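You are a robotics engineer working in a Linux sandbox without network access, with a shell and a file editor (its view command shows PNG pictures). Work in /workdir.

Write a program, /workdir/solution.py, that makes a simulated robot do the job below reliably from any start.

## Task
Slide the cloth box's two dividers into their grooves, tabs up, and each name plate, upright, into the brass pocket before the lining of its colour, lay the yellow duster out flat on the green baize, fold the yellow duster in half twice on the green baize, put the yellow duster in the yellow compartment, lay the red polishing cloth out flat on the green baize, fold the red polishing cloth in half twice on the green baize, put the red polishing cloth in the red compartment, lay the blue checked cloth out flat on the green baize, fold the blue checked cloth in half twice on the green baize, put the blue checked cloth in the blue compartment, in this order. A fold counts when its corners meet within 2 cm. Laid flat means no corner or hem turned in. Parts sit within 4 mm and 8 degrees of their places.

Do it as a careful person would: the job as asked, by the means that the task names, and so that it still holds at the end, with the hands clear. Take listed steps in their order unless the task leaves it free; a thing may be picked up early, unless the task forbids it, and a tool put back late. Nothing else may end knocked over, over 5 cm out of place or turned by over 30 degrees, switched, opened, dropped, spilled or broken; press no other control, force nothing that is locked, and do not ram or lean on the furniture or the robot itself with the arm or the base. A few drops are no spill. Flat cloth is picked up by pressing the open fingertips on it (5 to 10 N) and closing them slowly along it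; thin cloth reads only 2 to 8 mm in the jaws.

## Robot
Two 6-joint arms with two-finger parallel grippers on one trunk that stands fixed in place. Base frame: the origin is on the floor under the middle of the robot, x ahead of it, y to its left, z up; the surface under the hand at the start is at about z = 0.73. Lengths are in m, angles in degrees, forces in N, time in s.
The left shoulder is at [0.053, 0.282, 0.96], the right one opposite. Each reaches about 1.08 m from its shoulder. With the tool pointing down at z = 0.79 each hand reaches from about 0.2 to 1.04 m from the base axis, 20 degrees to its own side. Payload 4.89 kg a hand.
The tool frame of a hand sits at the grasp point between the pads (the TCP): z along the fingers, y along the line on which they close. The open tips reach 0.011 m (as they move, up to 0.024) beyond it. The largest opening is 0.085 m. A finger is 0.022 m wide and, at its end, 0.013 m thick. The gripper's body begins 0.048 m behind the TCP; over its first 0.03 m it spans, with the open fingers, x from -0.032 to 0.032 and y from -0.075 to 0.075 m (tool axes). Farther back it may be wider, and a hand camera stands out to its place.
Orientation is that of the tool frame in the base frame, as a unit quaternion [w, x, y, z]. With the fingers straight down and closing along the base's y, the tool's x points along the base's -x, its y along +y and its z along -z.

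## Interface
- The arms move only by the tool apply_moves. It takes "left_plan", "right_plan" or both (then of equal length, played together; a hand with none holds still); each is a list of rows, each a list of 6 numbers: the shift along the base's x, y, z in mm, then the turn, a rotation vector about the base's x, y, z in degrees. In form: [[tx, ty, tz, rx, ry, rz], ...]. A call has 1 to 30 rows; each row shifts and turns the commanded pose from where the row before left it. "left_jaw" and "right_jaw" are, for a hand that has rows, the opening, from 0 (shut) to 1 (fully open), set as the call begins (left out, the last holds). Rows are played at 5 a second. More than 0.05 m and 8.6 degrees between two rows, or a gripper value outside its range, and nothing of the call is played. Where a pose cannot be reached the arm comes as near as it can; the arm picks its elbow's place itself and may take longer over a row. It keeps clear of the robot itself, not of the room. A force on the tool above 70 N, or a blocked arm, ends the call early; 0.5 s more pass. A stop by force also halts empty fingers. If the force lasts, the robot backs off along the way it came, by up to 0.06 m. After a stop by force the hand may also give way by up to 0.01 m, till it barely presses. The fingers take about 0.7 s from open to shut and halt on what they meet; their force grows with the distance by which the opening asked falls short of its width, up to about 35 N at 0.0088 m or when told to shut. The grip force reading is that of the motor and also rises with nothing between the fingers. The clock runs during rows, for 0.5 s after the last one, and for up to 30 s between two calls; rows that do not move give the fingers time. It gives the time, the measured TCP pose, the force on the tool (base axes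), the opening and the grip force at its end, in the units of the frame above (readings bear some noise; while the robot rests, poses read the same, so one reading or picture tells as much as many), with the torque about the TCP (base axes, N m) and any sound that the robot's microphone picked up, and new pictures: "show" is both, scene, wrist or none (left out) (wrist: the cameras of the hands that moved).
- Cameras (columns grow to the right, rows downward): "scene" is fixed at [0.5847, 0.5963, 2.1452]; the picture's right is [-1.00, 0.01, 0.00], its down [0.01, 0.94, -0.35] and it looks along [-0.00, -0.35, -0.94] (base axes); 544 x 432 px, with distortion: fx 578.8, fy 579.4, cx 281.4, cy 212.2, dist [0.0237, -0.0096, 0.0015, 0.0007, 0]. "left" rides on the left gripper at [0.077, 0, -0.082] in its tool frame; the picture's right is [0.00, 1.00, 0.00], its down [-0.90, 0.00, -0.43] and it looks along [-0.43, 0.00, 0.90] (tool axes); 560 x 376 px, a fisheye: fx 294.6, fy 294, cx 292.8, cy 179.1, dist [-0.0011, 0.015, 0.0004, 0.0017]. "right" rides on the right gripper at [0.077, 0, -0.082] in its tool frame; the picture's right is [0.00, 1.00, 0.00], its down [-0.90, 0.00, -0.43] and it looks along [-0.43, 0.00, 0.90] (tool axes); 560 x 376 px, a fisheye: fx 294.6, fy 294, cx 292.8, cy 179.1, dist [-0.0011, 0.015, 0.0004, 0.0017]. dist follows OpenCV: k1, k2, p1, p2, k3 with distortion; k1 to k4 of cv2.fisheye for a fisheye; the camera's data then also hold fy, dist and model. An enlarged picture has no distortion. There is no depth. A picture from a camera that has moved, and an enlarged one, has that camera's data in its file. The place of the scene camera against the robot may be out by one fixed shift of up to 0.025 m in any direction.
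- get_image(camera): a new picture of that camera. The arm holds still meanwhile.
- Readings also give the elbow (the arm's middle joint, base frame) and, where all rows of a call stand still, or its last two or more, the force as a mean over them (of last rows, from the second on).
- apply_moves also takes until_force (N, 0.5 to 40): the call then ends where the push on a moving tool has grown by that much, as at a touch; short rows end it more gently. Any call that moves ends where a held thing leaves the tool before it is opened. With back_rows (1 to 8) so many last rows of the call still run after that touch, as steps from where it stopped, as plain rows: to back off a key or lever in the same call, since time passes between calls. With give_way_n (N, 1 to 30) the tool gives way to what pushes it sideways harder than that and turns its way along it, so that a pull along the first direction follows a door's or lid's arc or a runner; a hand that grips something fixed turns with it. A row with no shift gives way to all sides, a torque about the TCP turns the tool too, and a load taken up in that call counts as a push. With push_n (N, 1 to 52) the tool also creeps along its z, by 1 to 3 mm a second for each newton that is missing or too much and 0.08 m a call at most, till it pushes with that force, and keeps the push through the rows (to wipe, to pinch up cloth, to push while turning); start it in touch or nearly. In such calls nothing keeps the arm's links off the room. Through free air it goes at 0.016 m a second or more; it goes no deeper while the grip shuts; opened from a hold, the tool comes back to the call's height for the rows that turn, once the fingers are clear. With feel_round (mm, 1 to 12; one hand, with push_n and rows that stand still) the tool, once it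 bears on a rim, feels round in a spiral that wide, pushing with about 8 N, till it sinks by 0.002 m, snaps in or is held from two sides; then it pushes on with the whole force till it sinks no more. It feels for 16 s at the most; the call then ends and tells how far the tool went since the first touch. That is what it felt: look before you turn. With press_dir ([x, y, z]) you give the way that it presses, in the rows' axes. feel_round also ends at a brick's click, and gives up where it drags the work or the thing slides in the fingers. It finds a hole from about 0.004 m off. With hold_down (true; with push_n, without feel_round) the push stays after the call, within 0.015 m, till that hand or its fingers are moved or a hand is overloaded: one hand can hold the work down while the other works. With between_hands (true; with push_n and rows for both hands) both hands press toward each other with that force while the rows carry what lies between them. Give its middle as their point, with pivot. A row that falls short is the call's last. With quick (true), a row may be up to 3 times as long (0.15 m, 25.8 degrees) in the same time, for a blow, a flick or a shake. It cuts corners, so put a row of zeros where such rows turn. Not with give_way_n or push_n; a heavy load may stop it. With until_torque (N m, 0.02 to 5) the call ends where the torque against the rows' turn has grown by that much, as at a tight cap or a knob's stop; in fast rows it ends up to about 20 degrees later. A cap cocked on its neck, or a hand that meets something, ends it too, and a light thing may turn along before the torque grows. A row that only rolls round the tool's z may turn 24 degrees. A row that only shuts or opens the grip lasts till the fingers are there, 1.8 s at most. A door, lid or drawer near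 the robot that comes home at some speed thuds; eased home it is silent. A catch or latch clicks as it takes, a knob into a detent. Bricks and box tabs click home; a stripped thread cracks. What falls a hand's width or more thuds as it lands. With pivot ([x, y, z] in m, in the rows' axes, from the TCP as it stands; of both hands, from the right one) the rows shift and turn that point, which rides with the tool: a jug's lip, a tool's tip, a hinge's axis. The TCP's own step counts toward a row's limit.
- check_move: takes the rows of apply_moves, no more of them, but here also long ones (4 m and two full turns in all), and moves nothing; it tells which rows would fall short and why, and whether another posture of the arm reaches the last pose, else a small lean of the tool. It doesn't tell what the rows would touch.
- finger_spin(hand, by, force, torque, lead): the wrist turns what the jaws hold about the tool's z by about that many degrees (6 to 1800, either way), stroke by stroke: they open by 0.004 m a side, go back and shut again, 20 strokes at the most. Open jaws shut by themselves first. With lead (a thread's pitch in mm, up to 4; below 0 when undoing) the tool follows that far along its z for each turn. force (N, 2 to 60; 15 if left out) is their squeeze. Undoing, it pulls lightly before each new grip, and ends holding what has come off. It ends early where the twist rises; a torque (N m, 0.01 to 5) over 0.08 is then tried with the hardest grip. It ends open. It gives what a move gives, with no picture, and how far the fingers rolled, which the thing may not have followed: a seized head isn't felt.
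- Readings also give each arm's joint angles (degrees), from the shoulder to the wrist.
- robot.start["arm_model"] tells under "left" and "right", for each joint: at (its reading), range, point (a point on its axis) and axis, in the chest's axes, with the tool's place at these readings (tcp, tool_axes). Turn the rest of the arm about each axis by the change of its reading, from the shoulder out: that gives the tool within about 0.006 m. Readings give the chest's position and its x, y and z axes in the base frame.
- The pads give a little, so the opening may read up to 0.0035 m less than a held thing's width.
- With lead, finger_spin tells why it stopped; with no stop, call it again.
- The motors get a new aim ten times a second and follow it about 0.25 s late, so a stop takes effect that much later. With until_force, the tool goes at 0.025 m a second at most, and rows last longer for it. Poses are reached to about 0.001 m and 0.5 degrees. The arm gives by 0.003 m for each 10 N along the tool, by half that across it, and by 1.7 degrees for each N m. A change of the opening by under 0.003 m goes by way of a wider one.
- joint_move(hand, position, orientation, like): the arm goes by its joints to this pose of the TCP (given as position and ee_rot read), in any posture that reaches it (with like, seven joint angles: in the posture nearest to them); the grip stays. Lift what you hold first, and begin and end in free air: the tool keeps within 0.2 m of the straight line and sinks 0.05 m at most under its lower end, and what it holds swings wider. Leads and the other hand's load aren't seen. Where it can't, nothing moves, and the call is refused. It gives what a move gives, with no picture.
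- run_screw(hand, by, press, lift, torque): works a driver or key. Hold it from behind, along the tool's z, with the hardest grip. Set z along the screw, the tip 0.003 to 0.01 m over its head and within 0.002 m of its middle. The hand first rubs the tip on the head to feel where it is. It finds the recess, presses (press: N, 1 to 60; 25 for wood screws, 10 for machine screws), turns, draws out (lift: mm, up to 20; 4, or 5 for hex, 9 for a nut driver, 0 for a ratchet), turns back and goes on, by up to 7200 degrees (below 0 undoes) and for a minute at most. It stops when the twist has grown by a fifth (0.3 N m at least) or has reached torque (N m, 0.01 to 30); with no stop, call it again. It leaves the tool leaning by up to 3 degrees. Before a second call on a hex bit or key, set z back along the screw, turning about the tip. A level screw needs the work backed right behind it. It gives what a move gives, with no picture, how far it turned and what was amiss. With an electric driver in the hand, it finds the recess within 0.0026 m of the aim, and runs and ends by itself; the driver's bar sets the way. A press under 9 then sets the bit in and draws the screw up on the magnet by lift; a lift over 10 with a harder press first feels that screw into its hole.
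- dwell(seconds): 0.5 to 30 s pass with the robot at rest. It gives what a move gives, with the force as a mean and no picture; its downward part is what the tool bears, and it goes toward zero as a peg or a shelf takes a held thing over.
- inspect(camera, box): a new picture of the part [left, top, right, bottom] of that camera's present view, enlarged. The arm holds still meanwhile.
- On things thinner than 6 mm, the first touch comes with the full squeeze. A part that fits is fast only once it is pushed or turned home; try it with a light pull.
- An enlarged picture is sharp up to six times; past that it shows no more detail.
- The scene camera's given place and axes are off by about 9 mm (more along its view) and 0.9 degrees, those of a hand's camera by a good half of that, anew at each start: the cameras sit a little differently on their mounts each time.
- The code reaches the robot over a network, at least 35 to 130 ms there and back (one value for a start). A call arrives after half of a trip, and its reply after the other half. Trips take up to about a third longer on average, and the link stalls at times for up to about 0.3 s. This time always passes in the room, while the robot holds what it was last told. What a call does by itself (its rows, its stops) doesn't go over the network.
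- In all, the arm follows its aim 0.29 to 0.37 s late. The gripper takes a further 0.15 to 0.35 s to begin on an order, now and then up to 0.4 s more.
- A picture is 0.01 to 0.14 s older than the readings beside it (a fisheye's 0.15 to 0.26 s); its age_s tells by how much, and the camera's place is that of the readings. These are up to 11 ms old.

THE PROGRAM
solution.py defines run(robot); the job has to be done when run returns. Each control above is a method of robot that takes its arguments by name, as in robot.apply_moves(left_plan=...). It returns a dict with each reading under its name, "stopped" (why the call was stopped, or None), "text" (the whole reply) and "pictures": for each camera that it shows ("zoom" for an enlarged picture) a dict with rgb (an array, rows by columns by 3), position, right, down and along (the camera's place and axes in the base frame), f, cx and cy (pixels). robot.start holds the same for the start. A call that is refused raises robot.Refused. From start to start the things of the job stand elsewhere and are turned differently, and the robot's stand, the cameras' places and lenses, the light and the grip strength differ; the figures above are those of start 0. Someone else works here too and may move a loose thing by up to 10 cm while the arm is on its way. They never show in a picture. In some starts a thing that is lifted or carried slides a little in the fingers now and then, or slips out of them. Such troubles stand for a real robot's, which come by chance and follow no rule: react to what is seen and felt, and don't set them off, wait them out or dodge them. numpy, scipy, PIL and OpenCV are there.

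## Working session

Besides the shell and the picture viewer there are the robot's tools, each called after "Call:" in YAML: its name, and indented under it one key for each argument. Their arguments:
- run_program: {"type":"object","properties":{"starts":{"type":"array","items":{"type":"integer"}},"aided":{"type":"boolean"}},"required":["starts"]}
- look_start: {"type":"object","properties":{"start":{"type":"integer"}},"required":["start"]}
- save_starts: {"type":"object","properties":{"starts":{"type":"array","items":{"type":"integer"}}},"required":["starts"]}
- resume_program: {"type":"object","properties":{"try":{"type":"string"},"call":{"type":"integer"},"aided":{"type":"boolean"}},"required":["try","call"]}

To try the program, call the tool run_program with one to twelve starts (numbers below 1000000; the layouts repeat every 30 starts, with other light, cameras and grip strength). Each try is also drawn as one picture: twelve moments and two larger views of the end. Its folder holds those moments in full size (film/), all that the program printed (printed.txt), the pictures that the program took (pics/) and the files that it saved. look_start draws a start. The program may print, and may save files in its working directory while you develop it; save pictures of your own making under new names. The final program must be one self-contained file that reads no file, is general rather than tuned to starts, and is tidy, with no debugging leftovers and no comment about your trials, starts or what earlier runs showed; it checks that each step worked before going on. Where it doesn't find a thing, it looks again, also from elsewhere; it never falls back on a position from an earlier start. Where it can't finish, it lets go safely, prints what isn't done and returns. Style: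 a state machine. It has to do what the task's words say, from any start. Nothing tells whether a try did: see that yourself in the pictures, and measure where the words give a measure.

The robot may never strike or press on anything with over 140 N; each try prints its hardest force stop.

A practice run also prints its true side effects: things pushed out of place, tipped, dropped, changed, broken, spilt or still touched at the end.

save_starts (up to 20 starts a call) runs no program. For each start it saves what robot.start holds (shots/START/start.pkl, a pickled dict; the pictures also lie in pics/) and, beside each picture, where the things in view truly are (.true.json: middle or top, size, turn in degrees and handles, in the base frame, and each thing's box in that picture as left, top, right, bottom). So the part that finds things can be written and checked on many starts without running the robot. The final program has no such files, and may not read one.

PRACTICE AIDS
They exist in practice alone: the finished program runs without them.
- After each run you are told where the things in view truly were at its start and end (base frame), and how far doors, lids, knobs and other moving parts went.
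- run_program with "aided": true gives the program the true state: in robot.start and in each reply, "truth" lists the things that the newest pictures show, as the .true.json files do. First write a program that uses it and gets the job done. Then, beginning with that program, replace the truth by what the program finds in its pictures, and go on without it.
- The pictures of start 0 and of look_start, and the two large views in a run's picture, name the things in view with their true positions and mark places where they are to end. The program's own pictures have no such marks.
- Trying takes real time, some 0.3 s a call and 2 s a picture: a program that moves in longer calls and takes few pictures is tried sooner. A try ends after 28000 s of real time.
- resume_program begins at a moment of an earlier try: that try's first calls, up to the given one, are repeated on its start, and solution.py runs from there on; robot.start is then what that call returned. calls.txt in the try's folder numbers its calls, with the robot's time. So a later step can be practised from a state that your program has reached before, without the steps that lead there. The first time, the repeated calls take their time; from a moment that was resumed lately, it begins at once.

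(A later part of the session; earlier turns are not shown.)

```bash
cd /workdir && cat src/e_outline.py src/f_pair.py
```

```text
# ---------------------------------------------------------------- a cloth's outline

# Weights of red, green and blue that give a cloth's shading without its pattern.
PLAIN = {"yellow": (1, 0, 0), "red": (1, 0, 0), "blue": (-0.48, 0, 1)}

Corner = namedtuple("Corner", "tip legs angle blunt")


def patch_of(colour, views, plan, visible):
    """The cells of a plan that have a colour in all views in which they are visible."""
    shown = [morph(coloured(view.colours(plan.points), colour), cv2.MORPH_CLOSE,
                   2 * int((0.003 if colour == "blue" else 0.001) / plan.cell) + 1) for view in views]
    _S["picture"] = sum(v.colours(plan.points) * s[..., None] for v, s in zip(views, visible)) / np.maximum(np.sum(visible, 0), 1)[..., None]  #DBG
    return morph(np.all(shown | ~np.array(visible), axis=0) & np.any(visible, axis=0), cv2.MORPH_OPEN, 3)


def hem_lines(view, colour, plan):
    """The cells of a plan that lie in a thin dark line, as along the edge of a layer of cloth."""
    light = np.log(np.maximum(view.colours(plan.points) @ np.float32(PLAIN[colour]), 0) + 5)
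    depth = cv2.morphologyEx(cv2.GaussianBlur(light, (0, 0), 0.6), cv2.MORPH_BLACKHAT, np.ones((5, 5), np.uint8))
    offsets = np.indices((11, 11)).T - 5
    strokes = [np.maximum(1 - np.abs(offsets @ toward(angle)), 0) for angle in range(0, 180, 15)]
    lasting = np.max([cv2.filter2D(depth, -1, stroke / stroke.sum()) for stroke in strokes], axis=0)
    noise = np.median(lasting[coloured(view.colours(plan.points), colour)])
    return without_specks((np.minimum(lasting, depth) > 0.035 + noise) & view.sees(plan.points), 16)


def top_layer(views, colour, whole):
    """The outline of the uppermost layer of a folded cloth: what its middle is joined to without a hem between."""
    plan = Plan(whole.points.min(0) - 0.01, whole.points.max(0) + 0.01, whole.plan.points[0, 0, 2], 0.0008)
    nearest = np.argmin([np.linalg.norm(plan.points - view.pose.p, axis=-1) for view in views], axis=0)
    smooth = plan.region(whole.points) & ~np.choose(nearest, [hem_lines(view, colour, plan) for view in views])
    core = biggest_patch(cv2.erode(smooth.astype(np.uint8), np.ones((37, 37), np.uint8), borderValue=0))
    _S["picture"] = np.choose(nearest[..., None], [v.colours(plan.points) for v in views]) * (0.5 + 0.5 * smooth[..., None])  #DBG
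    return Outline(cv2.dilate(core.astype(np.uint8), np.ones((41, 41), np.uint8)), plan)


class Outline:
    """The outline of the biggest patch of a plan's cells, counter-clockwise."""

    def __init__(self, mask, plan):
        self.picture = _S["picture"]  #DBG
        contours, _ = cv2.findContours(biggest_patch(mask).astype(np.uint8), cv2.RETR_EXTERNAL, cv2.CHAIN_APPROX_NONE)
        if not contours:
            raise Astray("the cloth is not where it was looked for")
        self.plan, self.points = plan, plan.place(contours[0][:, 0])
        x, y = self.points.T
        area = np.sum(x * np.roll(y, -1) - y * np.roll(x, -1)) / 2
        self.points, self.area = self.points[::1 if area > 0 else -1], abs(area)
        self.mask = plan.region(self.points)
        rows, columns = np.nonzero(self.mask)
        self.middle = plan.place([columns.mean(), rows.mean()])
        self.corners = self.find_corners() if self.area > 0.002 else []

    def cut_off(self, views):
        """Whether it may go on beyond what the views or the plan take in."""
        unseen = ~np.any([view.sees(self.plan.points) for view in views], axis=0)
        unseen[[0, -1]] = unseen[:, [0, -1]] = True
        return np.sum(morph(unseen, cv2.MORPH_DILATE, 5) & self.mask) * self.plan.cell > 0.05

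    def covers(self, points):
        return sample(self.mask.astype(np.float32), self.plan.pixel(points)) > 0.5

    def gap(self, point):
        return np.linalg.norm(self.points - point, axis=1).min()

    def within(self, point):
        """The point itself if it is covered, else the nearest one that is."""
        return point if self.covers(point) else self.points[np.argmin(np.linalg.norm(self.points - point, axis=1))]

    def leg(self, index, sense):
        """The straight stretch that leaves the outline's point: a point of it, its way and its length."""
        run = np.roll(self.points, -index, axis=0)
        run = np.vstack([run[:1], run[:0:-1]]) if sense < 0 else run
        first = int(0.008 / self.plan.cell)
        last = first + 4
        while last < len(run) // 2:
            chord = run[last] - run[first]
            if np.abs((run[first:last] - run[first]) @ across(unit(chord))).max() > 0.002 + 0.02 * np.linalg.norm(chord):
                break
            last += 2
        part = run[first:min(last - 3, first + int(0.07 / self.plan.cell))]
        way = np.linalg.svd(part - part.mean(0))[2][0]
        return part.mean(0), way * np.sign(way @ (run[last] - run[0])), np.linalg.norm(run[last - 2] - run[0])

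    def find_corners(self):
        """The outline's convex bends, each with the two straight legs that meet in it."""
        arm = int(0.02 / self.plan.cell)
        before = self.points - np.roll(self.points, arm, axis=0)
        after = np.roll(self.points, -arm, axis=0) - self.points
        bend = np.degrees(np.arctan2(before[:, 0] * after[:, 1] - before[:, 1] * after[:, 0], np.sum(before * after, 1)))
        corners = []
        while bend.max() > 40:
            index = int(np.argmax(bend))
            bend[np.arange(index - arm, index + arm + 1) % len(bend)] = 0
            (p, u, a), (q, v, b) = self.leg(index, 1), self.leg(index, -1)
            angle = np.degrees(np.arccos(np.clip(u @ v, -1, 1)))
            tip = p + u * ((q - p) @ across(v)) / (u @ across(v)) if abs(u @ across(v)) > 0.76 else self.points[index]
            corners.append(Corner(tip, ((u, a), (v, b)), angle, self.gap(tip)))
        return corners

    def frame(self):
        """The corners of the smallest rectangle round it: near right, far right, far left, near left."""
        box = cv2.boxPoints(cv2.minAreaRect((self.points * 1000).astype(np.float32))).astype(float) / 1000
        return np.array(sorted(box, key=lambda p: heading(p - box.mean(0))))

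    def size(self):
        """The width and the length of its frame."""
        return sorted(np.linalg.norm(a - b) for a, b in sides(self.frame())[:2])

    def corner_near(self, point, within=0.035):
        near = [corner for corner in self.corners if np.linalg.norm(corner.tip - point) < within]
        return min(near, key=lambda corner: np.linalg.norm(corner.tip - point), default=None)

    def quadrilateral(self):
        """Its four outermost points, in the order of frame."""
        frame = self.frame()
        return np.array([self.points[np.argmax(self.points @ unit(p - frame.mean(0)))] for p in frame])

    def squared(self):
        """Where its four sides would meet if they ran straight on, and how much is missing at each of these points."""
        frame, tips = self.frame(), []
        for before, point, after in zip(np.roll(frame, 1, axis=0), frame, np.roll(frame, -1, axis=0)):
            axes = np.array([unit(after - point), unit(before - point)])
            outermost = self.points[np.argmin(self.points @ axes.sum(axis=0))]
            local = (self.points - outermost) @ axes.T
            lines = []
            for along, depth in (local.T, local.T[::-1]):
                near = (along > 0.022) & (along < 0.065) & (depth < 0.6 * along)
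                slope = np.clip(np.polyfit(along[near], depth[near], 1)[0], -0.1, 0.1) if near.sum() > 20 else 0.0
                lines.append((slope, np.median((depth - slope * along)[near]) if near.any() else 0.0))
            (a, b), (c, d) = lines
            tips.append(outermost + np.linalg.solve([[-a, 1], [1, -c]], [b, d]) @ axes)
        return np.array(tips), np.array([np.linalg.norm(tip - self.within(tip)) for tip in tips])

    def own_corners(self):
        """Where the cloth's corners lie if what is missing at each is turned in."""
        tips, missing = self.squared()
        return np.array([tip + unit(self.middle - tip) * max(gap, 2 * gap - 0.005) for tip, gap in zip(tips, missing)])

    def ends(self):
        """The middles of its two short sides, if it is oblong."""
        a, b, c, _ = frame = self.frame()
        return self.edge_middles(unit(max(b - a, c - b, key=np.linalg.norm)), frame.mean(0))

    def edge_middles(self, way, middle):
        """Where a line through middle enters and leaves it, moved sideways to the middle of those edges."""
        found = []
        for out in (-way, way):
            along, aside = (self.points - middle) @ out, (self.points - middle) @ across(way)
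            depth = np.median(along[(along > 0) & (np.abs(aside) < 0.02)])
            band = aside[(along > depth - 0.045) & (along < depth - 0.02)]
            found.append(middle + out * depth + across(way) * (np.percentile(band, 15) + np.percentile(band, 85)) / 2)
        return found

    def straying(self, polygon):
        """How far the outline gets from a polygon."""
        contour = (polygon * 1000).astype(np.float32)
        return max(abs(cv2.pointPolygonTest(contour, tuple(p), True)) for p in self.points[::3] * 1000) / 1000
# ---------------------------------------------------------------- both hands on a cloth

LEANS = sorted(product(range(-30, 50, 10), repeat=2), key=lambda leans: leans[0] ** 2 + leans[1] ** 2)
LOOSE = 0.018
PINCH = 0.044


class Stand(namedtuple("Stand", "x y height angle span tilt", defaults=[0.0])):
    """A place of the two hands side by side, their fingers closing across the line between them.

    x, y is the middle between the fingertips, height their height over the table, angle the
    heading from the right to the left, and tilt how far the fingers point to the pair's front.
    """

    @staticmethod
    def on(left, right, height=0.0):
        return Stand(*(left + right)[:2] / 2, height, 90 + wrap(heading(left - right) - 90),
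                     np.linalg.norm((left - right)[:2]))

    @property
    def middle(self):
        return np.array([self.x, self.y])

    @property
    def front(self):
        return toward(self.angle - 90)

    def point(self, hand):
        return self.middle + toward(self.angle) * SIDE[hand] * self.span / 2

    def moved(self, by=(0.0, 0.0), **changes):
        return self._replace(x=self.x + by[0], y=self.y + by[1], **changes)

    def toward(self, other, share):
        return Stand(*(np.array(self) + share * (np.array(other) - self)))


class Pair:
    """The two hands working together on the table."""

    def __init__(self, body, table):
        self.body, self.table = body, table
        self.leans = None

    def present(self):
        left, right = (self.body.pose(hand)([0, 0, tip_reach(0)]) for hand in HANDS)
        return Stand.on(left, right, (left[2] + right[2]) / 2 - self.table.level)

    def hand_at(self, hand, stand, lean, opening):
        """A hand's pose at a stand, leaning so far outward; off the table it tilts as need be."""
        inward = stand.angle - (180 if hand == "left" else 0)
        point = at(stand.point(hand), self.table.level + stand.height)
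        for more in (0,) if stand.height < 0.002 else (0, 12, -12, 24, -24, 36, -36):
            r = turn(at(-toward(stand.angle), 0) * (stand.tilt + more)) @ pointing(inward, lean, inward)
            pose = tips_at(point, r, opening)
            if self.body.reaches(hand, pose) and (stand.height > 0.1 or self.body.room(pose, opening) > 0.004):
                return pose
        return None

    def unbroken(self, hand, poses):
        """Whether the wrist can go from each of these poses to the next without turning the long way round."""
        return np.all(np.abs(np.diff([self.body.arms[hand].yaw(pose) for pose in poses])) < 150)

    def plan(self, stands, openings, leans=None):
        """The least leans with which both hands can take these stands, and their poses there; or None."""
        known = {}

        def path(hand, lean):
            if (hand, lean) not in known:
                poses = list(takewhile(bool, (self.hand_at(hand, s, lean, w) for s, w in zip(stands, openings))))
                known[hand, lean] = poses if len(poses) == len(stands) and self.unbroken(hand, poses) else None
            return known[hand, lean]

        for left, right in ([leans] if leans else []) + LEANS:
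            if path("left", left) and path("right", right):
                paths = {"left": path("left", left), "right": path("right", right)}
                if all(self.body.clearance(dict(zip(HANDS, poses))) > 0.003 for poses in zip(*paths.values())):
                    return (left, right), paths
        return None

    def route(self, stands, opening=0.0, start=None, leans=None):
        """The leans and paths that take the hands from start through these stands, or None."""
        marks = []
        for last, stand in zip([start or self.present(), *stands], stands):
            count = int(abs(stand.angle - last.angle) // 30) + 1
            marks += [last.toward(stand, (k + 1) / count) for k in range(count)]
        planned = self.plan(marks, [opening] * len(marks), leans)
        if planned:
            return planned
        paths = {hand: [] for hand in HANDS}
        for mark in marks:
            planned = self.plan([mark], [opening], leans if mark.height < 0.07 else None)
            if planned is None:
                return None
            for hand in HANDS:
                paths[hand] += planned[1][hand]
        return (planned[0], paths) if all(self.unbroken(hand, paths[hand]) for hand in HANDS) else None

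    def on_table(self, stand):
        """The stand and opening for a pinch in which no finger comes down beyond the table's near edge."""
        inward = stand.front * np.sign(stand.front[0])
        beyond = self.table.near + 0.004 - min(stand.point(hand)[0] for hand in HANDS) + inward[0] * PINCH / 2
        narrowing = np.clip(beyond / max(inward[0], 0.3), 0, PINCH / 2)
        return stand.moved(inward * narrowing / 2), PINCH - narrowing

    def prepare(self, stand, onward):
        """Choose leans for a pinch at a stand; tells whether the hands can get there and go on from it."""
        stand, opening = self.on_table(stand)
        planned = abs(stand.angle - 90) < 115 and opening > 0.027 and self.plan([stand, stand], [opening, 0])
        route = planned and self.route([stand.moved(height=0.09), stand, *onward], leans=planned[0])
        if route and self.body.passable({hand: [pose.shifted([0, -0.006 * SIDE[hand], 0]) for pose in path]
                                         for hand, path in route[1].items()}):
            self.leans = planned[0]
            return True
        return False

    def move(self, stands, opening=0.0, brisk=False, **how):
        """Go through stands, keeping the present leans where that can be done."""
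        route = self.route(stands, opening, leans=self.leans)
        if route is None:
            raise Trouble("the two hands cannot go that way together")
        self.leans, paths = route
        (self.body.hurry if brisk else self.body.travel)(paths, **how)

    def to_lookout(self):
        """Bring the empty hands over the baize, each camera over its half."""
        here, there = self.present(), Stand(*self.table.middle, 0.27, 90, 0.19)
        wide = {hand: WIDEST for hand in HANDS}
        route = here.span < 0.4 and self.route([here.moved(height=max(here.height, 0.11)), there])
        if route and self.body.passable(route[1]):
            self.body.hurry(route[1], jaws=wide, rest=2)
        else:
            self.table.send({hand: path[0] for hand, path in self.plan([there], [0])[1].items()}, jaws=wide, rest=2)
        self.leans = None

    def pinch(self, stand, inward=None):
        """Pinch at a stand. Given the way into the cloth, the inner fingers pin it and the outer ones scoop."""
        (stand, opening), leans = self.on_table(stand), self.leans
        self.move([stand.moved(height=0.09)], opening, brisk=True, jaws={hand: opening for hand in HANDS}, rest=1)
        self.leans = leans
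        self.move([stand.moved(height=0.02), stand.moved(height=0.0005)], opening, step=0.025)
        if inward is None:
            self.body.pinch(HANDS)
        else:
            self.body.press(HANDS)
            self.body.sweep({hand: -inward for hand in HANDS}, opening, 0)
        if not all(self.body.loaded(hand) for hand in HANDS):
            raise Trouble("the cloth was not caught by both hands")

    def stretch(self):
        """Draw the hands apart until the cloth is taut; gives their span."""
        if self.body.shift({hand: [0, 0.1 * SIDE[hand], 0] for hand in HANDS}, step=0.005, until_force=2):
            raise Trouble("the cloth did not come taut between the hands")
        return self.present().span

    def let_go(self, stand, way):
        """Ease the fingers open, and draw them off so that what they held falls that way."""
        self.body.stay(HANDS, 1, jaw=LOOSE)
        offs = [stand.moved(way * far, height=stand.height + 0.025) for far in (0.03, 0.02, 0.01, 0.0)]
        self.move([next((off for off in offs if self.plan([off], [LOOSE])), offs[-1])], LOOSE, step=0.013)

    def ironing(self, stand, way, width):
        """The stand from which to iron a hem that was laid down at another, and the plan for a stroke so wide."""
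        start = stand.moved(-0.014 * way, height=0.0005, tilt=0.0)
        return start, self.plan([start, start.moved(way * width / 2)], [0, width], self.leans)

    def iron(self, stand, way):
        """Pin the cloth with the rear fingers, and stroke the front ones out over its hem as far as there is room."""
        for width in (0.034, 0.028, 0.023, 0.017, 0.011):
            start, planned = self.ironing(stand, way, width)
            if planned:
                self.leans = planned[0]
                self.move([start.moved(height=0.035)], jaws={hand: 0 for hand in HANDS}, rest=1)
                self.move([start], step=0.015)
                self.body.press(HANDS)
                self.body.sweep({hand: way for hand in HANDS}, 0, width)
                self.body.shift({hand: 0.04 * UP for hand in HANDS})
                return

    def drag(self, points, shifts):
        """Slide the uppermost cloth at a left and a right point by these shifts; tells whether that was in reach."""
        start, end = Stand.on(*points), Stand.on(*points + shifts)
        planned = self.plan([start, end], [0, 0])
        if not planned:
            return False
        self.move([start.moved(height=0.09)], brisk=True, jaws={hand: 0 for hand in HANDS}, rest=1)
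        self.leans = planned[0]
        self.move([start.moved(height=0.02), start.moved(height=0.002)], step=0.025)
        self.body.drag(dict(zip(HANDS, shifts)))
        return True


# ---------------------------------------------------------------- one hand on a cloth

BITE = 0.032
THICKEST_GRIP = 0.0068


class Single:
    """One hand working on the table, its fingers closing along a given way."""

    def __init__(self, body, table, hand, way, quarter, floor=0.0):
        """quarter is the hand's yaw counted from the way, 90 or -90; floor is the height of what the cloth lies on."""
        self.body, self.table, self.hand = body, table, hand
        self.way, self.quarter, self.level = way, quarter, table.level + floor

    def tips(self, point, height, lean=0.0, opening=0.0):
        """The pose with the fingertips over a point, pointing along the way by lean; None if it cannot be taken."""
        for roll in (0, 10, -10, 20, -20, 30, -30):
            r = turn(at(self.way, 0) * roll) @ pointing(heading(self.way) + self.quarter, lean, heading(self.way))
            pose = tips_at(at(point, self.level + height), r, opening)
            if self.body.reaches(self.hand, pose) and self.body.room(pose, opening) > 0.003:
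                return pose
        return None

    def awkwardness(self, poses):
        """How far the poses lean and turn the wrist; infinite if they cannot be taken one after the other."""
        if not all(poses):
            return np.inf
        arm = self.body.arms[self.hand]
        yaws = np.array([arm.yaw(pose) - arm.heading(pose) for pose in poses])
        if np.any(np.abs(np.diff(yaws)) > 170):
            return np.inf
        return np.mean([abs(pose.r[2, 0]) for pose in poses]) * 200 + np.abs(yaws).max() / 10

    def over_edge(self, edge):
        """The poses that bring the open fingers down on an edge that the way leads into."""
        return [self.tips(edge + self.way * (BITE - PINCH / 2), height, 3, PINCH) for height in (0.1, 0.025, 0.001)]

    def scoop(self, edge):
        """Pin the cloth with the inner finger, and scoop all layers of its edge up against it with the outer one.

        A thick grip is a wad that leaves some layers loose: that is stroked out, and the edge is taken a little off.
        """
        body, hand = self.body, self.hand
        self.table.bring(hand, self.over_edge(edge)[0], PINCH, rest=1)
        for aside in (0.0, 0.007, -0.007):
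            down = self.over_edge(edge + across(self.way) * aside + self.way * aside / 2)[1:]
            if not all(down):
                break
            body.travel({hand: down}, step=0.025)
            body.press([hand])
            body.sweep({hand: -self.way}, PINCH, 0)
            dbg("grip", "scoop", body.opening(hand))  #DBG
            if body.loaded(hand) and body.opening(hand) < THICKEST_GRIP:
                return
            body.sweep({hand: -self.way}, 0, PINCH)
            body.shift({hand: 0.025 * UP})
        raise Trouble("the cloth's edge was not caught")

    def let_go(self):
        self.body.stay([self.hand], 1, jaw=0.022)
        self.body.shift({self.hand: at(self.way * 0.036, 0.022)}, step=0.013)

    def touch(self, point, opening=0.0):
        """Bear down with one fingertip at a point, and the other one that far on along the way."""
        body, hand = self.body, self.hand
        above, *down = (self.tips(point + self.way * opening / 2, height, 0, opening) for height in (0.035, 0.015, 0.002))
        if not (above and all(down)):
            raise Trouble("the hand cannot come down on that part of the cloth")
        if body.is_at(hand, above, 0.09, 50):
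            body.travel({hand: [above]}, jaws={hand: opening}, rest=1)
        else:
            self.table.bring(hand, above, opening, rest=1)
        body.travel({hand: down}, step=0.02)
        body.press([hand])

    def stroke(self, point, *openings):
        """Pin the cloth at a point with one finger, and stroke along the way with the other, from opening to opening."""
        self.touch(point, openings[0])
        for first, last in zip(openings, openings[1:]):
            self.body.sweep({self.hand: self.way}, first, last)
        self.body.shift({self.hand: 0.04 * UP})


def handiest(body, table, point, way, opening=0.0, floor=0.0):
    """The hand, and its turn, that works most easily at a point with its fingers closing along a way; or None."""
    def cost(single):
        poses = [single.tips(point + way * opening * share, height, 0, opening * 2 * share)
                 for share, height in ((0, 0.1), (0, 0.002), (0.25, 0.002), (0.5, 0.002), (0.5, 0.04))]
        return single.awkwardness(poses) - 60 * SIDE[single.hand] * (point[1] - table.middle[1] / 2)

    best = min((Single(body, table, hand, way, quarter, floor) for hand, quarter in product(HANDS, (90, -90))), key=cost)
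    return best if cost(best) < np.inf else None
```

```bash
cd /workdir && cat src/g_cloth.py src/h_fold.py
```

```text
# ---------------------------------------------------------------- a cloth

SIDE_LENGTH = 0.272
HEM_INSET = 0.008
END_INSET = 0.016
HEM_BEYOND_TIPS = 0.038
# Corners nearer together than NEAT are left alone; those nearer than MET count as met.
NEAT = 0.009
MET = 0.017
# The fingertips' way as they turn a strip's end over: the share of the way, their height and their lean.
TURNING = ((0.07, 0.03, 0), (0.26, 0.07, -12), (0.5, 0.088, -28), (0.79, 0.066, -40), (0.96, 0.026, -40), (1, 0.012, -40))
# The fingertips' way as they lift a folded cloth (into it, up) and as they lay it down (from the compartment's middle, up).
LIFTING = ((0.02, 0.05), (0.07, 0.13), (0.08, 0.22))
LAYING = ((-0.058, 0.22), (-0.058, 0.145), (-0.08, 0.118), (-0.04, 0.092), (0.008, 0.042), (0.022, 0.017), (0.04, 0.015))
LEAVING = ((0.05, 0.04), (0.03, 0.1), (-0.04, 0.14))

Hold = namedtuple("Hold", "kind a b inward")


def squareness(corner):
    """How much a bend of the outline looks like one of the cloth's own corners, from 0 to 1."""
    shortest = min(length for _, length in corner.legs)
    return float(np.exp(-((corner.angle - 92) / 20) ** 2 - (corner.blunt / 0.015) ** 2) * min(1, shortest / 0.05))


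def on_hem(kind, a, b, inward):
    """The hold of a hem by its two ends."""
    way = unit(b - a)
    inward = across(way) * np.sign(across(way) @ inward)
    return Hold(kind, a + END_INSET * way + HEM_INSET * inward, b - END_INSET * way + HEM_INSET * inward, inward)


def holds(outline, rng):
    """Ways to take hold of a cloth that is not yet flat, each with how promising it is."""
    for p, q in combinations(outline.corners, 2):
        way, length = unit(q.tip - p.tip), np.linalg.norm(q.tip - p.tip)
        (u, _), (p_in, _) = sorted(p.legs, key=lambda leg: -leg[0] @ way)
        (v, _), (q_in, _) = sorted(q.legs, key=lambda leg: leg[0] @ way)
        straight = min(u @ way, -v @ way) > np.cos(np.radians(18)) and p_in @ q_in > 0
        score = min(squareness(p), squareness(q)) * np.exp(-((length - SIDE_LENGTH + 0.004) / 0.018) ** 2)
        if straight and score > 0.15:
            hold = on_hem("hem", p.tip, q.tip, p_in + q_in)
            yield 3 + score + 0.3 * hold.inward[0] + rng.uniform(0, 0.15), hold
    for p, q in sides(outline.quadrilateral()) if outline.area > 0.045 else ():
        ends = [outline.corner_near(point, 0.02) for point in (p, q)]
        score = sum(squareness(end) for end in ends if end) / 2 + rng.uniform(0, 0.3)
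        if 0.21 < np.linalg.norm(q - p) < 0.3:
            yield 1.3 + score, on_hem("side", p, q, outline.middle - p)
    for corner in outline.corners:
        for (u, run), (v, other) in (corner.legs, corner.legs[::-1]):
            if run > 0.12 and squareness(corner) > 0.1:
                score = squareness(corner) * rng.uniform(0.3, 0.6) + 6 * min(run, 0.22) + 4 * min(other, 0.15) - 0.6
                yield score, on_hem("leg", corner.tip, corner.tip + u * min(run, rng.uniform(0.2, 0.25)), v)
    for angle in rng.uniform(0, 180, 6):
        reach = outline.points @ toward(angle)
        a, b = (p + 0.018 * unit(outline.middle - p) for p in outline.points[[np.argmin(reach), np.argmax(reach)]])
        yield 0.65 + np.linalg.norm(a - b), Hold("span", a, b, None)


class Cloth:
    """One cloth, and the moves that lay it out."""

    def __init__(self, name, colour, body, table, box):
        self.name, self.colour, self.body, self.table, self.box = name, colour, body, table, box
        self.pair = Pair(body, table)
        self.rng = np.random.default_rng(0)
        self.middle = None
        self.tried = []
        self.missed = False

    def outline(self, views, plan):
        allowed = ~self.box.lining(self.colour, plan)
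        return Outline(patch_of(self.colour, views, plan, [self.table.visible(view, plan) & allowed for view in views]), plan)

    def spot(self, views):
        """Search the table for it in these views."""
        low, high = self.table.bounds
        try:
            outline = self.outline(views, Plan(low - 0.03, high + 0.03, self.table.level + 0.01, 0.003))
            self.middle = outline.middle if outline.area > 0.0015 else None
        except Astray:
            self.middle = None

    def find(self):
        """Its outline from near; if it is not where it was last seen, search the table and look again."""
        for ahead in (0.0, 0.15, -0.06, None):
            if self.middle is not None:
                views = self.table.close_views(at(self.middle, self.table.level), 0.35, 0.14)
                with suppress(Astray):
                    outline = self.outline(views, Plan(self.middle - 0.22, self.middle + 0.22, self.table.level + 0.008, 0.001))
                    if outline.area > (0.004 if ahead == 0 else 0.0012):
                        return outline
            if ahead is not None:
                self.spot(self.table.overview(ahead))
        raise Trouble(f"the {self.name} was not found")

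    def look(self, height=0.002):
        """Its outline on the baize, and the views of both hands that show it."""
        middle = self.table.middle
        self.pair.to_lookout()
        views = [self.body.look(hand) for hand in HANDS]
        if not self.box.fit(views):
            self.box.locate()
            self.pair.to_lookout()
        outline = self.outline(views, Plan(middle - (0.22, 0.27), middle + (0.22, 0.27), self.table.level + height, 0.001))
        self.middle = outline.middle
        if outline.area < 0.004 or outline.cut_off(views):
            raise Astray(f"the {self.name} is not on the baize")
        return outline, views

    def is_open(self, outline):
        """Whether it lies on the baize at its full size, but perhaps for a small corner."""
        tips, missing = outline.squared()
        dbg("open?", round(outline.area, 4), np.array([np.linalg.norm(a - b) for a, b in sides(tips)]), missing, round(outline.straying(tips), 4), (np.abs(tips - self.table.middle) - BAIZE_HALF).max(0))  #DBG
        return (outline.area > 0.0702 and min(np.linalg.norm(a - b) for a, b in sides(tips)) > SIDE_LENGTH - 0.011
                and outline.straying(tips) < max(0.011, missing.max()) and missing.max() < 0.024
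                and np.all(np.abs(tips - self.table.middle) < np.array(BAIZE_HALF) + 0.013))

    def smooth(self, tip, missing):
        """Unroll a corner that is turned in: draw it inward, and stroke it out again; tells whether there was room."""
        way = unit(np.sign(tip - self.middle))
        pin, width = tip - way * min(2 * missing + 0.05, 0.085), min(2 * missing + 0.045, 0.08)
        single = handiest(self.body, self.table, pin, way, width)
        if single:
            self.tried.append("corner")
            single.stroke(pin, 0.032, 0.008, width)
        return bool(single)

    def ends(self, outline):
        """Places to pinch a heap at, as (point, way into it); those farthest from its middle tend to come first."""
        picks = {int(np.argmax(outline.points @ toward(angle))) for angle in range(0, 360, 20)}
        ends = sorted(outline.points[list(picks)],
                      key=lambda p: -np.linalg.norm(p - outline.middle) * self.rng.uniform(0.85, 1.15))
        places = [(p + 0.022 * unit(outline.middle - p), unit(outline.middle - p)) for p in ends]
        places += [(outline.middle, toward(angle)) for angle in (0, 90)]
        return [(point, way) for point, way in places
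                if all(self.table.supports([point - way * PINCH / 2, point + way * PINCH / 2], 0.003))]

    def catch(self, outline):
        """Pinch a heap by an end with one hand; gives the hand."""
        body, table = self.body, self.table
        for point, inward in self.ends(outline):
            options = []
            for hand, quarter in product(HANDS, (90, -90)):
                single = Single(body, table, hand, inward, quarter)
                poses = [single.tips(point, height, 2, PINCH) for height in (0.1, 0.025, 0.01)]
                options.append((single.awkwardness(poses) - 60 * SIDE[hand] * (point[1] - table.middle[1] / 2), hand, poses))
            cost, hand, poses = min(options, key=lambda option: option[0])
            if cost == np.inf:
                continue
            dbg_outline("heap", outline, [point])  #DBG
            table.bring(hand, poses[0], PINCH, onward=[Pose(table.at(0, -0.18 * SIDE[hand]))])
            body.travel({hand: poses[1:2]}, step=0.03)
            body.shift({hand: -0.032 * UP}, step=0.005, until_force=4)
            body.press([hand])
            body.sweep({hand: -inward}, PINCH, 0)
            body.shift({hand: 0.06 * UP})
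            if not body.loaded(hand):
                raise Trouble("the heap was not caught")
            return hand
        raise Trouble("there is no room to take hold of the heap")

    def trail(self, hand):
        """Let the cloth hang from one hand, and trail it across the baize."""
        body, table, side = self.body, self.table, SIDE[hand]
        here = body.pose(hand)
        table.make_way(hand, Pose(table.at(0, -0.18 * side)))
        marks = [table.at(-0.02, 0.19 * side, 0.39), table.at(-0.02, 0.17 * side, 0.3),
                 table.at(-0.02, -0.08 * side, 0.07), table.at(-0.02, -0.15 * side, 0.04)]
        path = [body.stance(hand, at(here.p, table.level + 0.39), body.arms[hand].yaw(here))]
        body.travel({hand: path + [body.stance(hand, mark) for mark in marks]})
        body.stay([hand], 1, jaw=0.02)
        body.shift({hand: [0, -0.03 * side, 0]})
        body.shift({hand: 0.08 * UP})

    def put_down(self):
        """Free the hands; if one has the cloth up in the air, it lays it on the baize first."""
        body, level = self.body, self.table.level
        holding = [hand for hand in HANDS if body.loaded(hand) and body.pose(hand).p[2] > level + 0.12][:1]
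        others = [hand for hand in HANDS if hand not in holding]
        body.stay(others, 1, jaw=0.03)
        for hand in others:
            body.follow({hand: [self.table.raised(hand, body.pose(hand))]})
        self.table.untangle()
        for hand in holding:
            self.trail(hand)

    def hanging(self, stand):
        slack = max(stand.span - 0.02, 0.09)
        return [stand.moved(height=0.06, span=slack), stand.moved(height=0.2, span=slack),
                Stand(self.table.middle[0] - 0.11, self.table.middle[1], 0.29, 90, slack)]

    def spread(self, outline):
        """Make one attempt to lay the cloth flat, by the most promising hold that the hands can take."""
        def promise(entry):
            score, hold = entry
            return score - (0.8 if outline.area < 0.06 else 0.1) * self.tried[-3:].count(hold.kind) ** 2 / 2

        for _, hold in sorted(holds(outline, self.rng), key=promise, reverse=True) if outline.area > 0.016 else ():
            for stand in sorted((Stand.on(hold.a, hold.b), Stand.on(hold.b, hold.a)), key=lambda s: abs(s.angle - 90)):
                if self.missed and hold.inward is not None:
                    stand = stand._replace(tilt=3 * np.sign(hold.inward @ stand.front))
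                if self.pair.prepare(stand, self.hanging(stand)):
                    dbg_outline(self.colour, outline, [hold.a, hold.b], hold.kind)  #DBG
                    dbg("hold", hold.kind, np.array(stand), self.missed)  #DBG
                    self.tried.append(hold.kind)
                    return self.lay(hold, stand)
        self.tried.append("heap")
        return self.trail(self.catch(outline))

    def lay(self, hold, stand):
        """Pinch at a stand, let the cloth hang taut between the hands, and trail it down on the baize."""
        pair, (x, y) = self.pair, self.table.middle
        scooping, self.missed = self.missed, True
        pair.pinch(stand, hold.inward if scooping else None)
        *lift, hang = self.hanging(stand)
        pair.move(lift, step=0.05)
        self.missed = False
        pair.leans = None
        pair.move([hang], step=0.05, rest=2)
        span = max(pair.stretch(), stand.span) - 0.006
        dbg("taut", stand.span, span)  #DBG
        whole_hem = hold.kind in ("hem", "side", "leg") and 0.21 < span < 0.26
        end = Stand(x + (0.106 if whole_hem else 0.09), y, 0.01, 90, span)
        while end.x > x and not (pair.plan([end], [LOOSE]) and (end.x < x + 0.078 or pair.ironing(end, toward(0), 0.023)[1])):
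            end = end.moved((-0.003, 0))
        back = self.table.near - 0.02 if whole_hem else x - 0.155
        pair.move([end._replace(x=back, height=0.28), end._replace(x=back, height=0.235),
                   end.moved((-0.065, 0), height=0.04), end], step=0.04)
        pair.let_go(end, toward(0))
        if whole_hem:
            pair.iron(end, toward(0))
# ---------------------------------------------------------------- folding and stowing

def is_packet(whole, top):
    """Whether a cloth's outline and its top layer are those of one that is folded twice."""
    return np.all(np.abs(np.array(whole.size()) - SIDE_LENGTH / 2) < 0.026) and top.area > 0.0125


class Folder:
    """Folds a cloth that lies flat, keeping track of its four corners, and puts it in the box."""

    def __init__(self, cloth, flat):
        self.cloth, self.body, self.table, self.pair = cloth, cloth.body, cloth.table, cloth.pair
        near_right, far_right, far_left, near_left = flat.squared()[0]
        self.lower = np.array([far_left, far_right])
        self.upper = np.array([near_left, near_right])
        self.whole = flat
        self.way = self.end = self.mending = None
        self.hand = self.empty = self.open_corner = None

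    def examine(self):
        """Look at the folded cloth; gives its top layer."""
        self.whole, views = self.cloth.look(0.004)
        frame = [at(point, self.table.level) for point in self.whole.frame()]
        return top_layer([self.body.zoom(view, frame) for view in views], self.cloth.colour, self.whole)

    def fold_once(self):
        """Take the near hem by its ends, and turn it over onto the far one."""
        pair = self.pair
        hold = on_hem("hem", *self.upper, self.lower[0] - self.upper[0])
        goal = on_hem("hem", *self.lower, -hold.inward)
        stand, way = Stand.on(hold.a, hold.b), -goal.inward
        end = Stand.on(goal.a, goal.b).moved(-way * (HEM_BEYOND_TIPS - HEM_INSET), height=0.01, span=stand.span)
        arc = [stand.toward(end, share).moved(height=height)
               for share, height in ((0.25, 0.04), (0.5, 0.085), (0.73, 0.07), (0.93, 0.025))] + [end]
        if not pair.prepare(stand, arc):
            raise Trouble("the first fold is out of the hands' reach")
        dbg("fold one", way, np.array(stand), np.array(end), pair.leans)  #DBG
        pair.pinch(stand, hold.inward)
        pair.move(arc, step=0.025, rest=1)
        pair.let_go(end, way)
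        pair.iron(end, way)

    def first_gap(self):
        """How far apart the corners are that the first fold should bring together."""
        top = self.examine()
        self.upper = top.own_corners()[[2, 1]]
        self.lower = np.array([self.whole.within(corner) for corner in self.lower])
        gap = max(scatter(corners) for corners in zip(self.upper, self.lower, self.whole.quadrilateral()[[2, 1]]))
        width, length = self.whole.size()
        dbg("GAP1", round(gap, 4), (self.upper - self.lower).ravel(), top.squared()[1][[2, 1]], round(width, 4), round(length, 4))  #DBG
        dbg_outline("strip", top, [*self.upper, *self.lower], f"{gap * 1000:.0f}")  #DBG
        neat = abs(width - SIDE_LENGTH / 2) < 0.022 and abs(length - SIDE_LENGTH) < 0.025 and top.area > 0.028
        return gap if neat else np.inf

    def match_first(self):
        """Slide the upper corners onto the lower ones."""
        for inset in (0.024, 0.04, 0.06, 0.08):
            if self.pair.drag(self.upper - [[inset, 0.022], [inset, -0.022]], self.lower - self.upper - [0.002, 0]):
                break

    def fold_twice(self):
        """Take one end of the strip by its middle, and turn it over onto the other end."""
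        ends = sorted(self.whole.ends(), key=lambda point: -point[1])
        options = []
        for index, hand, quarter in product((0, 1), HANDS, (90, -90)):
            near, far = ends[1 - index], ends[index]
            single = Single(self.body, self.table, hand, unit(far - near), quarter)
            start, end = near + single.way * BITE, far - single.way * BITE
            arc = [single.tips(start + share * (end - start), height, lean) for share, height, lean in TURNING]
            arc = [single.tips(start + share * (end - start), height, lean * _S.get("lean", 1)) for share, height, lean in TURNING]  #DBG
            cost = single.awkwardness(single.over_edge(near) + arc) - 3 * SIDE[hand] * single.way[1]
            options.append((cost, single, index, near, end, arc))
        cost, single, self.end, near, end, arc = min(options, key=lambda option: option[0])
        if cost == np.inf:
            raise Trouble("the second fold is out of the hands' reach")
        dbg("fold two", single.hand, single.way, single.quarter, cost)  #DBG
        self.way = single.way
        single.scoop(near)
        self.body.travel({single.hand: arc}, step=0.025, rest=1)
        single.let_go()
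        single.stroke(end - 0.018 * single.way, 0, 0.048)

    def four_corners(self, top):
        """The corners of the twice folded cloth, from its top layer down."""
        uppermost = top.own_corners()[2 - self.end]
        under = (self.upper - self.lower)[1 - self.end]
        return np.array([uppermost, *(self.whole.within(corner) for corner in (
            uppermost + under - 2 * (under @ self.way) * self.way, self.upper[self.end], self.lower[self.end]))])

    def second_gap(self):
        """How far apart the four corners are, and the top layer's corner with the shift that would mend that."""
        top = self.examine()
        corners = self.four_corners(top)
        gap = scatter([*corners, self.whole.quadrilateral()[2 - self.end]])
        dbg("GAP2", round(gap, 4), (corners[:3] - corners[3]).ravel(), top.squared()[1][2 - self.end], np.array(self.whole.size()), top.area)  #DBG
        dbg_outline("packet", top, corners, f"{gap * 1000:.0f}")  #DBG
        self.mending = corners[0], corners[2:].mean(axis=0) - corners[:2].mean(axis=0), 0.0
        return gap if is_packet(self.whole, top) else np.inf

    def match_second(self):
        """Slide the upper half onto the lower one."""
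        corner, shift, floor = self.mending
        point = corner + unit(self.whole.middle - corner) * 0.04
        single = handiest(self.body, self.table, point, self.way, floor=floor)
        if single:
            single.touch(point)
            self.body.drag({single.hand: shift})

    def carrying(self, hinge):
        """The hand that takes the folded cloth by its last fold, and its ways up and down into the compartment."""
        place = self.cloth.box.compartment(self.cloth.colour)
        way = place.r[:2, 1] * np.sign(place.r[0, 1])
        options = []
        for hand, quarter, flip in product(HANDS, (90, -90), (-1, 1)):
            taker = Single(self.body, self.table, hand, self.way, quarter)
            layer = Single(self.body, self.table, hand, way, flip * quarter)
            up = [taker.tips(hinge + self.way * (BITE + far), height) for far, height in LIFTING]
            for lean in range(0, 49, 8):
                down = [layer.tips(place.p[:2] + way * far, height, lean, LOOSE) for far, height in LAYING + LEAVING]
                if all(down):
                    cost = taker.awkwardness(taker.over_edge(hinge) + up + down) + lean + 10 * flip
                    options.append((cost, taker, up, down, -way + flip * np.sign(across(self.way)[0]) * across(way)))
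                    break
        cost, *best = min(options, key=lambda option: option[0], default=[np.inf])
        if cost == np.inf:
            raise Trouble(f"no hand can take the {self.cloth.name} to its compartment")
        dbg("carry", best[0].hand, best[0].quarter, cost, swing_and_twist(best[2][-1].r), best[3])  #DBG
        return best

    def view_into_box(self):
        """An enlargement of the compartment, from over it."""
        body, box, hand = self.body, self.cloth.box, self.hand
        for _ in range(2):
            self.table.bring(hand, body.viewpoint(hand, box.compartment(self.cloth.colour).p, 0.26, 0, 8), WIDEST, rest=2)
            view = body.look(hand)
            if box.fit([view]):
                return body.zoom(view, box.compartment(self.cloth.colour)(rectangle(0.09, 0.09, 0.02)), 0.03)
            box.locate()
        raise Trouble(f"the {self.cloth.colour} compartment was not made out")

    def stow(self):
        """Let the folded cloth hang from its last fold, and lay it down in its compartment."""
        body = self.body
        hinge = self.whole.edge_middles(self.way, self.whole.frame().mean(axis=0))[0]
        self.hand = self.carrying(hinge)[0].hand
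        self.empty = self.view_into_box()
        taker, up, down, self.open_corner = self.carrying(hinge)
        hand = taker.hand
        self.table.make_way(hand, *down)
        taker.scoop(hinge)
        body.travel({hand: up}, step=0.03)
        body.travel({hand: down[:1]}, step=0.035, rest=2)
        body.travel({hand: down[1:3]}, step=0.02)
        body.travel({hand: down[3:len(LAYING)]}, step=0.01, until_force=10)
        body.stay([hand], 1, jaw=LOOSE)
        body.travel({hand: down[len(LAYING):]}, step=0.02)

    def stowed_gap(self):
        """How far the top layer's corner is from those under it, as the cloth lies in its compartment."""
        view, colour = self.view_into_box(), self.cloth.colour
        place = self.cloth.box.compartment(colour)
        plan = Plan(place.p[:2] - 0.125, place.p[:2] + 0.125, place.p[2] + 0.004, 0.001)
        now, before = (cv2.GaussianBlur(seen.colours(plan.points), (0, 0), 1) for seen in (view, self.empty))
        lighter = np.max((now + 4) / (before + 4), axis=-1) > 1.22
        mask = coloured(now, colour) & (lighter | none_of(colour, "mahogany")(before))
        _S["picture"] = now * (0.6 + 0.4 * mask[..., None])  #DBG
        dbg("STOWED", colour, place.p, place.yaw)  #DBG
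        self.whole = Outline(morph(morph(mask, cv2.MORPH_CLOSE, 5), cv2.MORPH_OPEN, 9), plan)
        dbg_outline("stowed", self.whole)  #DBG
        top = top_layer([view], colour, self.whole)
        upper, lower = (max(corners, key=lambda corner: corner @ self.open_corner)
                        for corners in (top.own_corners(), self.whole.quadrilateral()))
        self.mending, self.way = (upper, lower - upper, FLOOR + 0.002), place.r[:2, 0]
        inside = np.abs(place.inverse()([at(point, 0) for point in self.whole.points])[:, :2]).max() < 0.1
        dbg("GAP3", round(np.linalg.norm(lower - upper), 4), upper - lower, inside, np.array(self.whole.size()), top.area, self.whole.middle - place.p[:2])  #DBG
        dbg_outline("boxed", top, [upper, lower], f"{np.linalg.norm(lower - upper) * 1000:.0f}")  #DBG
        return np.linalg.norm(lower - upper) if inside and is_packet(self.whole, top) else np.inf
```

```bash
cd /workdir && cat exp/e20.py exp/common.py dev/t_cloth.py; cat dev/dbg.py | head -150
```

```text
import pickle, os, traceback
CAP=800; NO_RIGID=(3,26); ROTATE=True
class DevJob(Job):
    def survey(self):
        body,table=self.body,self.table; S=start_number(); f=f'/workdir/dev/cal/s{S}.pkl'; real=table.survey
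        def cached():
            if os.path.exists(f):
                m,g,table.middle,table.level,table.near=pickle.load(open(f,'rb')); body.mounts.update(m); body.gains.update(g); body.wall=table.near+TABLE_DEPTH-0.01
            else:
                real(); dbg_save(f,(body.mounts,body.gains,table.middle,table.level,table.near))
        table.survey=cached; state=Job.survey(self); dbg('cloths',[c.middle for c in self.cloths])
        if S in NO_RIGID: self.to_do=self.to_do[5:]
        if ROTATE: k=(S+S//3)%3; self.to_do[-3:]=self.cloths[k:]+self.cloths[:k]
        return state
    def run(self):
        state=State.SURVEY
        while state is not State.DONE and self.body.readings['t']<CAP:
            dbg("STATE", state.name, self.to_do and self.thing.name)
            try: state=getattr(self,state.name.lower())()
            except (Trouble,self.body.robot.Refused) as e: state=self.after_trouble(state,e)
            except (ValueError,TypeError,LookupError,AttributeError,NameError,cv2.error) as e:
                dbg('BUG',traceback.format_exc()); self.setbacks+=8; state=self.after_trouble(state,e)
            if self.to_do and isinstance(self.thing,Part) and self.setbacks>3:
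                dbg('SKIP',self.thing.name)
                if self.fitter and self.fitter.is_held():
                    h=self.fitter.hand; self.table.bring(h,self.body.stance(h,self.table.at(0.3,-0.4 if h=='right' else 0.45,0.12))); self.body.stay([h],1,jaw=0.085)
                state=self.finished()
def run(robot): DevJob(robot).run()
import pickle, os
def setup(robot):
    if 'arm_model' not in robot.start or 'left_position' not in robot.start:
        st=pickle.load(open(f'/workdir/shots/{start_number()}/start.pkl','rb'))
        r=robot.apply_moves(left_plan=[[0]*6])
        r['arm_model']=st['arm_model']; r['chest position']=st['chest position']; robot.start=r
    body=Body(robot); table=Table(body)
    f=f'/workdir/dev/cal/s{start_number()}.pkl'
    if os.path.exists(f):
        m,g,table.middle,table.level,table.near=pickle.load(open(f,'rb')); body.mounts.update(m); body.gains.update(g); body.wall=table.near+TABLE_DEPTH-0.01
    else:
        table.survey(); dbg_save(f,(body.mounts,body.gains,table.middle,table.level,table.near))
    return body,table
from fake import *
import time,dbg as D
from multiprocessing import Pool
def one(n):
    job,T=make2(n); R=job.body.robot; m=job.table.middle; out=[]; box=job.box
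    box.parts=dict(zip(job.to_do[:5],box.grooves+[box.pockets[c] for c in COLOURS])); box.put(box.place)
    L.dbg=lambda *a: out.append(a[1][0]+str(round(a[3]))+'/'+str(round(float(np.linalg.norm(a[4][0]))))) if a[0]=='carry' else None
    L.dbg_outline=lambda *a:None
    sq=lambda x0,x1,y0,y1:np.array([(x0,y0),(x1,y0),(x1,y1),(x0,y1)])+m+[-0.012*(n%30 in(7,16,28)),0]
    for c in job.cloths:
        def world(*a): R.polys=[(c.colour,sq(*a))]
        try:
            world(-0.136,0.136,-0.136,0.136); o,_=c.look(); assert c.is_open(o) or n in(7,16,28); tips,_=o.squared()
            if c.colour=='red':
                for k in range(4):
                    try: c.smooth(tips[k],0.01)
                    except Trouble as e: out.append(f'!ear{k}')
            f=Folder(c,o)
            if c.colour=='red': f.fold_once()
            world(0,0.136,-0.136,0.136); g=f.first_gap()
            if c.colour=='red':
                try: f.match_first()
                except Trouble as e: out.append('!drag')
            f.fold_twice(); world(0,0.136,*((0,0.136) if f.end==0 else (-0.136,0))); g2=f.second_gap(); f.match_second(); f.lies_well(f.stow())
            assert max(g,g2)<0.01,(g,g2)
        except (Trouble,AssertionError) as e: out.append(f'!!{c.colour} {e}')
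    return f'{n} {np.round(m,2)} t{R.t:.0f} '+' | '.join(out)
with Pool(2) as p:
    for l in p.map(one,[int(a) for a in sys.argv[1:]] or range(30)): print(l)
import os, pickle, sys, time, re
import numpy as np, cv2
np.set_printoptions(precision=4, suppress=True, linewidth=220)
_S = {"log": None, "n": 0, "t0": time.time(), "t": 0, "v": 0, "im": 0, "off": False}
def dbg(*a):
    if _S["off"]:
        if _S["off"] == "print": print(*a)
        return
    if _S["log"] is None: _S["log"] = open("log.txt", "a")
    print(f"[c{_S['n']} t{_S['t']:.0f} r{time.time()-_S['t0']:.0f}]", *a, file=_S["log"], flush=True)
def dbg_call(body, plans, jaws, options):
    r = body.readings; _S["n"] += 1; _S["t"] = r["t"]
    extra = [l[:170] for l in r["text"].split("\n") if not l.startswith(("left_", "right_", "t:", "chest", "left joints", "right joints", "stops so far"))]
    o = ""
    for k, p in plans.items():
        h = k[:-5]
        o += f" {h[0].upper()}{len(p)} {np.array(r[h+'_position'])} F{r.get(h+'_mean force', r[h+'_contact_force'])} T{r[h+'_wrist_torque']} w{r[h+'_opening']*1000:.1f}"
    for h, g in (_S.pop("goal", None) or {}).items():
        o += f" err{h[0]}{np.round((np.array(r[h+'_position']) - g) * 1000, 1)}"
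    dbg("  mv", o, options or "", extra or "")
def dbg_view(camera, picture, mount, grip=None):
    _S["n"] += 1; _S["v"] += 1
    os.makedirs("views", exist_ok=True)
    p = dict(picture); p["rgb"] = cv2.imencode(".png", p["rgb"])[1]
    pickle.dump((camera, p, mount, grip and (grip[0].p, grip[0].r, grip[1])), open(f"views/{_S['n']:04d}.pkl", "wb"))
    dbg("  look", camera)
def load_view(f):
    camera, p, mount, *g = pickle.load(open(f, "rb")); p["rgb"] = cv2.imdecode(p["rgb"], 1)
    load_view.grip = g[0] if g else None
    return camera, p, mount
def dbg_image(name, rgb):
    if _S["off"]:
        _S["last"] = rgb; return
    os.makedirs("dbg", exist_ok=True); _S["im"] += 1
    cv2.imwrite(f"dbg/{_S['n']:04d}_{_S['im']:03d}_{name}.jpg", np.ascontiguousarray(np.clip(rgb, 0, 255).astype(np.uint8)[..., ::-1]), [cv2.IMWRITE_JPEG_QUALITY, 92])
def start_number():
    m = re.search(r"start(\d+)", os.getcwd()); return int(m.group(1)) if m else -1
def dbg_save(name, obj):
    pickle.dump(obj, open(name, "wb"))

def get_view(L, f):
    c, p, m = load_view(f); g = load_view.grip
    if len(m) == 6:
        m = np.r_[m, pickle.load(open("/workdir/dev/cal/gains.pkl", "rb"))[int(re.search(r"start(\d+)", f).group(1)), c]]
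    return L.View(c, p, m[:6], m[6:], g and (L.Pose(g[0], g[1]), g[2]))
def dbg_outline(name, outline, marks=(), text=""):
    im = np.ascontiguousarray(outline.picture).astype(np.uint8); P = outline.plan
    px = lambda p: tuple(int(round(v)) for v in P.pixel(p))
    for c in getattr(outline, "corners", []):
        for u, L in c.legs: cv2.line(im, px(c.tip), px(c.tip + u * L), (255, 255, 255), 1)
    for m in marks: cv2.circle(im, px(m), 7, (255, 0, 255), 2)
    im = np.ascontiguousarray(im[::-1, ::-1])
    cv2.putText(im, f"{text} {outline.area:.4f}", (4, im.shape[0] - 6), 0, 0.6, (0, 0, 0), 3)
    cv2.putText(im, f"{text} {outline.area:.4f}", (4, im.shape[0] - 6), 0, 0.6, (255, 255, 255), 1)
    dbg_image(name, im)
def dbg_goal(body, paths):
    _S["goal"] = {h: p[-1].p for h, p in paths.items()}
def spy(name, hand="left"):
    if _S.get("spy"): _S["spy"](name, hand)
def dbg_fit(views, edges, place, finds):
    _S["fit"] = (views, edges, place, finds)
def fit_picture(k=0, scale=1):
    views, edges, place, finds = _S["fit"]; v = views[k]
    im = cv2.resize(v.rgb.astype(np.uint8), None, fx=scale, fy=scale, interpolation=cv2.INTER_CUBIC); P = lambda p: np.round(((p + 0.5) * scale - 0.5) * 16).astype(np.int32)
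    for i in set(finds[k][:, 0].astype(int)) | {i for i, e in enumerate(edges) if e.hull is None}:
        cv2.polylines(im, [P(v.project(place(np.linspace(edges[i].a, edges[i].b, 10))))], False, (0, 255, 255), 1, cv2.LINE_AA, 4)
    for r in finds[k]: cv2.circle(im, tuple(int(x) for x in P(r[2:4])), 16, (255, 0, 255), -1, cv2.LINE_AA, 4)
    return im
def dbg_shot(name, k=0):
    im = fit_picture(k); s = 560 / im.shape[1]
    dbg_image(name, cv2.resize(im, None, fx=s, fy=s, interpolation=cv2.INTER_AREA))
def note_truth(reply):
    for t in reply.get("truth") or []:
        _S.setdefault("T", {}).setdefault(t["name"], [])
    for name in {t["name"] for t in reply.get("truth") or []}:
        _S["T"][name] = [t for t in reply["truth"] if t["name"] == name]
def off_truth(name, place):
    T = _S.get("T", {}); p = place.p
    if "divider" in name: name = "divider"
    if name == "cloth box":
        if name not in T: return None
        t = T[name][0]; p = place([0, -0.007, 0.025])
    else:
        if not T.get(name): return None
        t = min(T[name], key=lambda t: np.linalg.norm(np.array(t["centre"]) - p)); p = place([0, 0, t["size"][2] / 2])
    per = 360 if name == "cloth box" else 180
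    return "off", np.round((p - t["centre"]) * 1000, 1).tolist(), round((place.yaw - t["yaw"] + (90 if name in ("divider", "slotted block") else 0) + per / 2) % per - per / 2, 1), t.get("tilt")
def dbg_found(finder, guess):
    place = finder.place_of(guess); part = finder.part; tiles = []
    T = _S.get("T", {}).get("divider" if "divider" in part.name else part.name) or []
    t = min(T, key=lambda t: np.linalg.norm(np.array(t["centre"]) - guess[:3]), default=None)
    dbg("found", np.round(guess[:3], 4), "tilt", round(float(np.degrees(np.arccos(abs(np.clip(place.r[2, 1], -1, 1))))), 1), "score", finder.rate(guess[None]), t and ("off", np.round((guess[:3] - t["centre"]) * 1000, 1).tolist(), t.get("tilt")))
    for view, w in finder.clues[-2:]:
        im = np.clip(view.rgb, 0, 255).astype(np.uint8).copy(); c = view.project(guess[:3]).astype(int); L = part.length / 2
        box = view.project(place([[-L, 0, 0], [L, 0, 0], [L, 0, part.height], [-L, 0, part.height]]))
        cv2.polylines(im, [np.round(box * 16).astype(np.int32)], True, (255, 0, 255), 1, cv2.LINE_AA, 4); cv2.line(im, tuple(box[0].astype(int)), tuple(box[1].astype(int)), (0, 255, 255), 1)
        tiles.append(cv2.getRectSubPix(im, (240, 240), tuple(map(float, c))))
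    dbg_image("found", tiles[-1])
```

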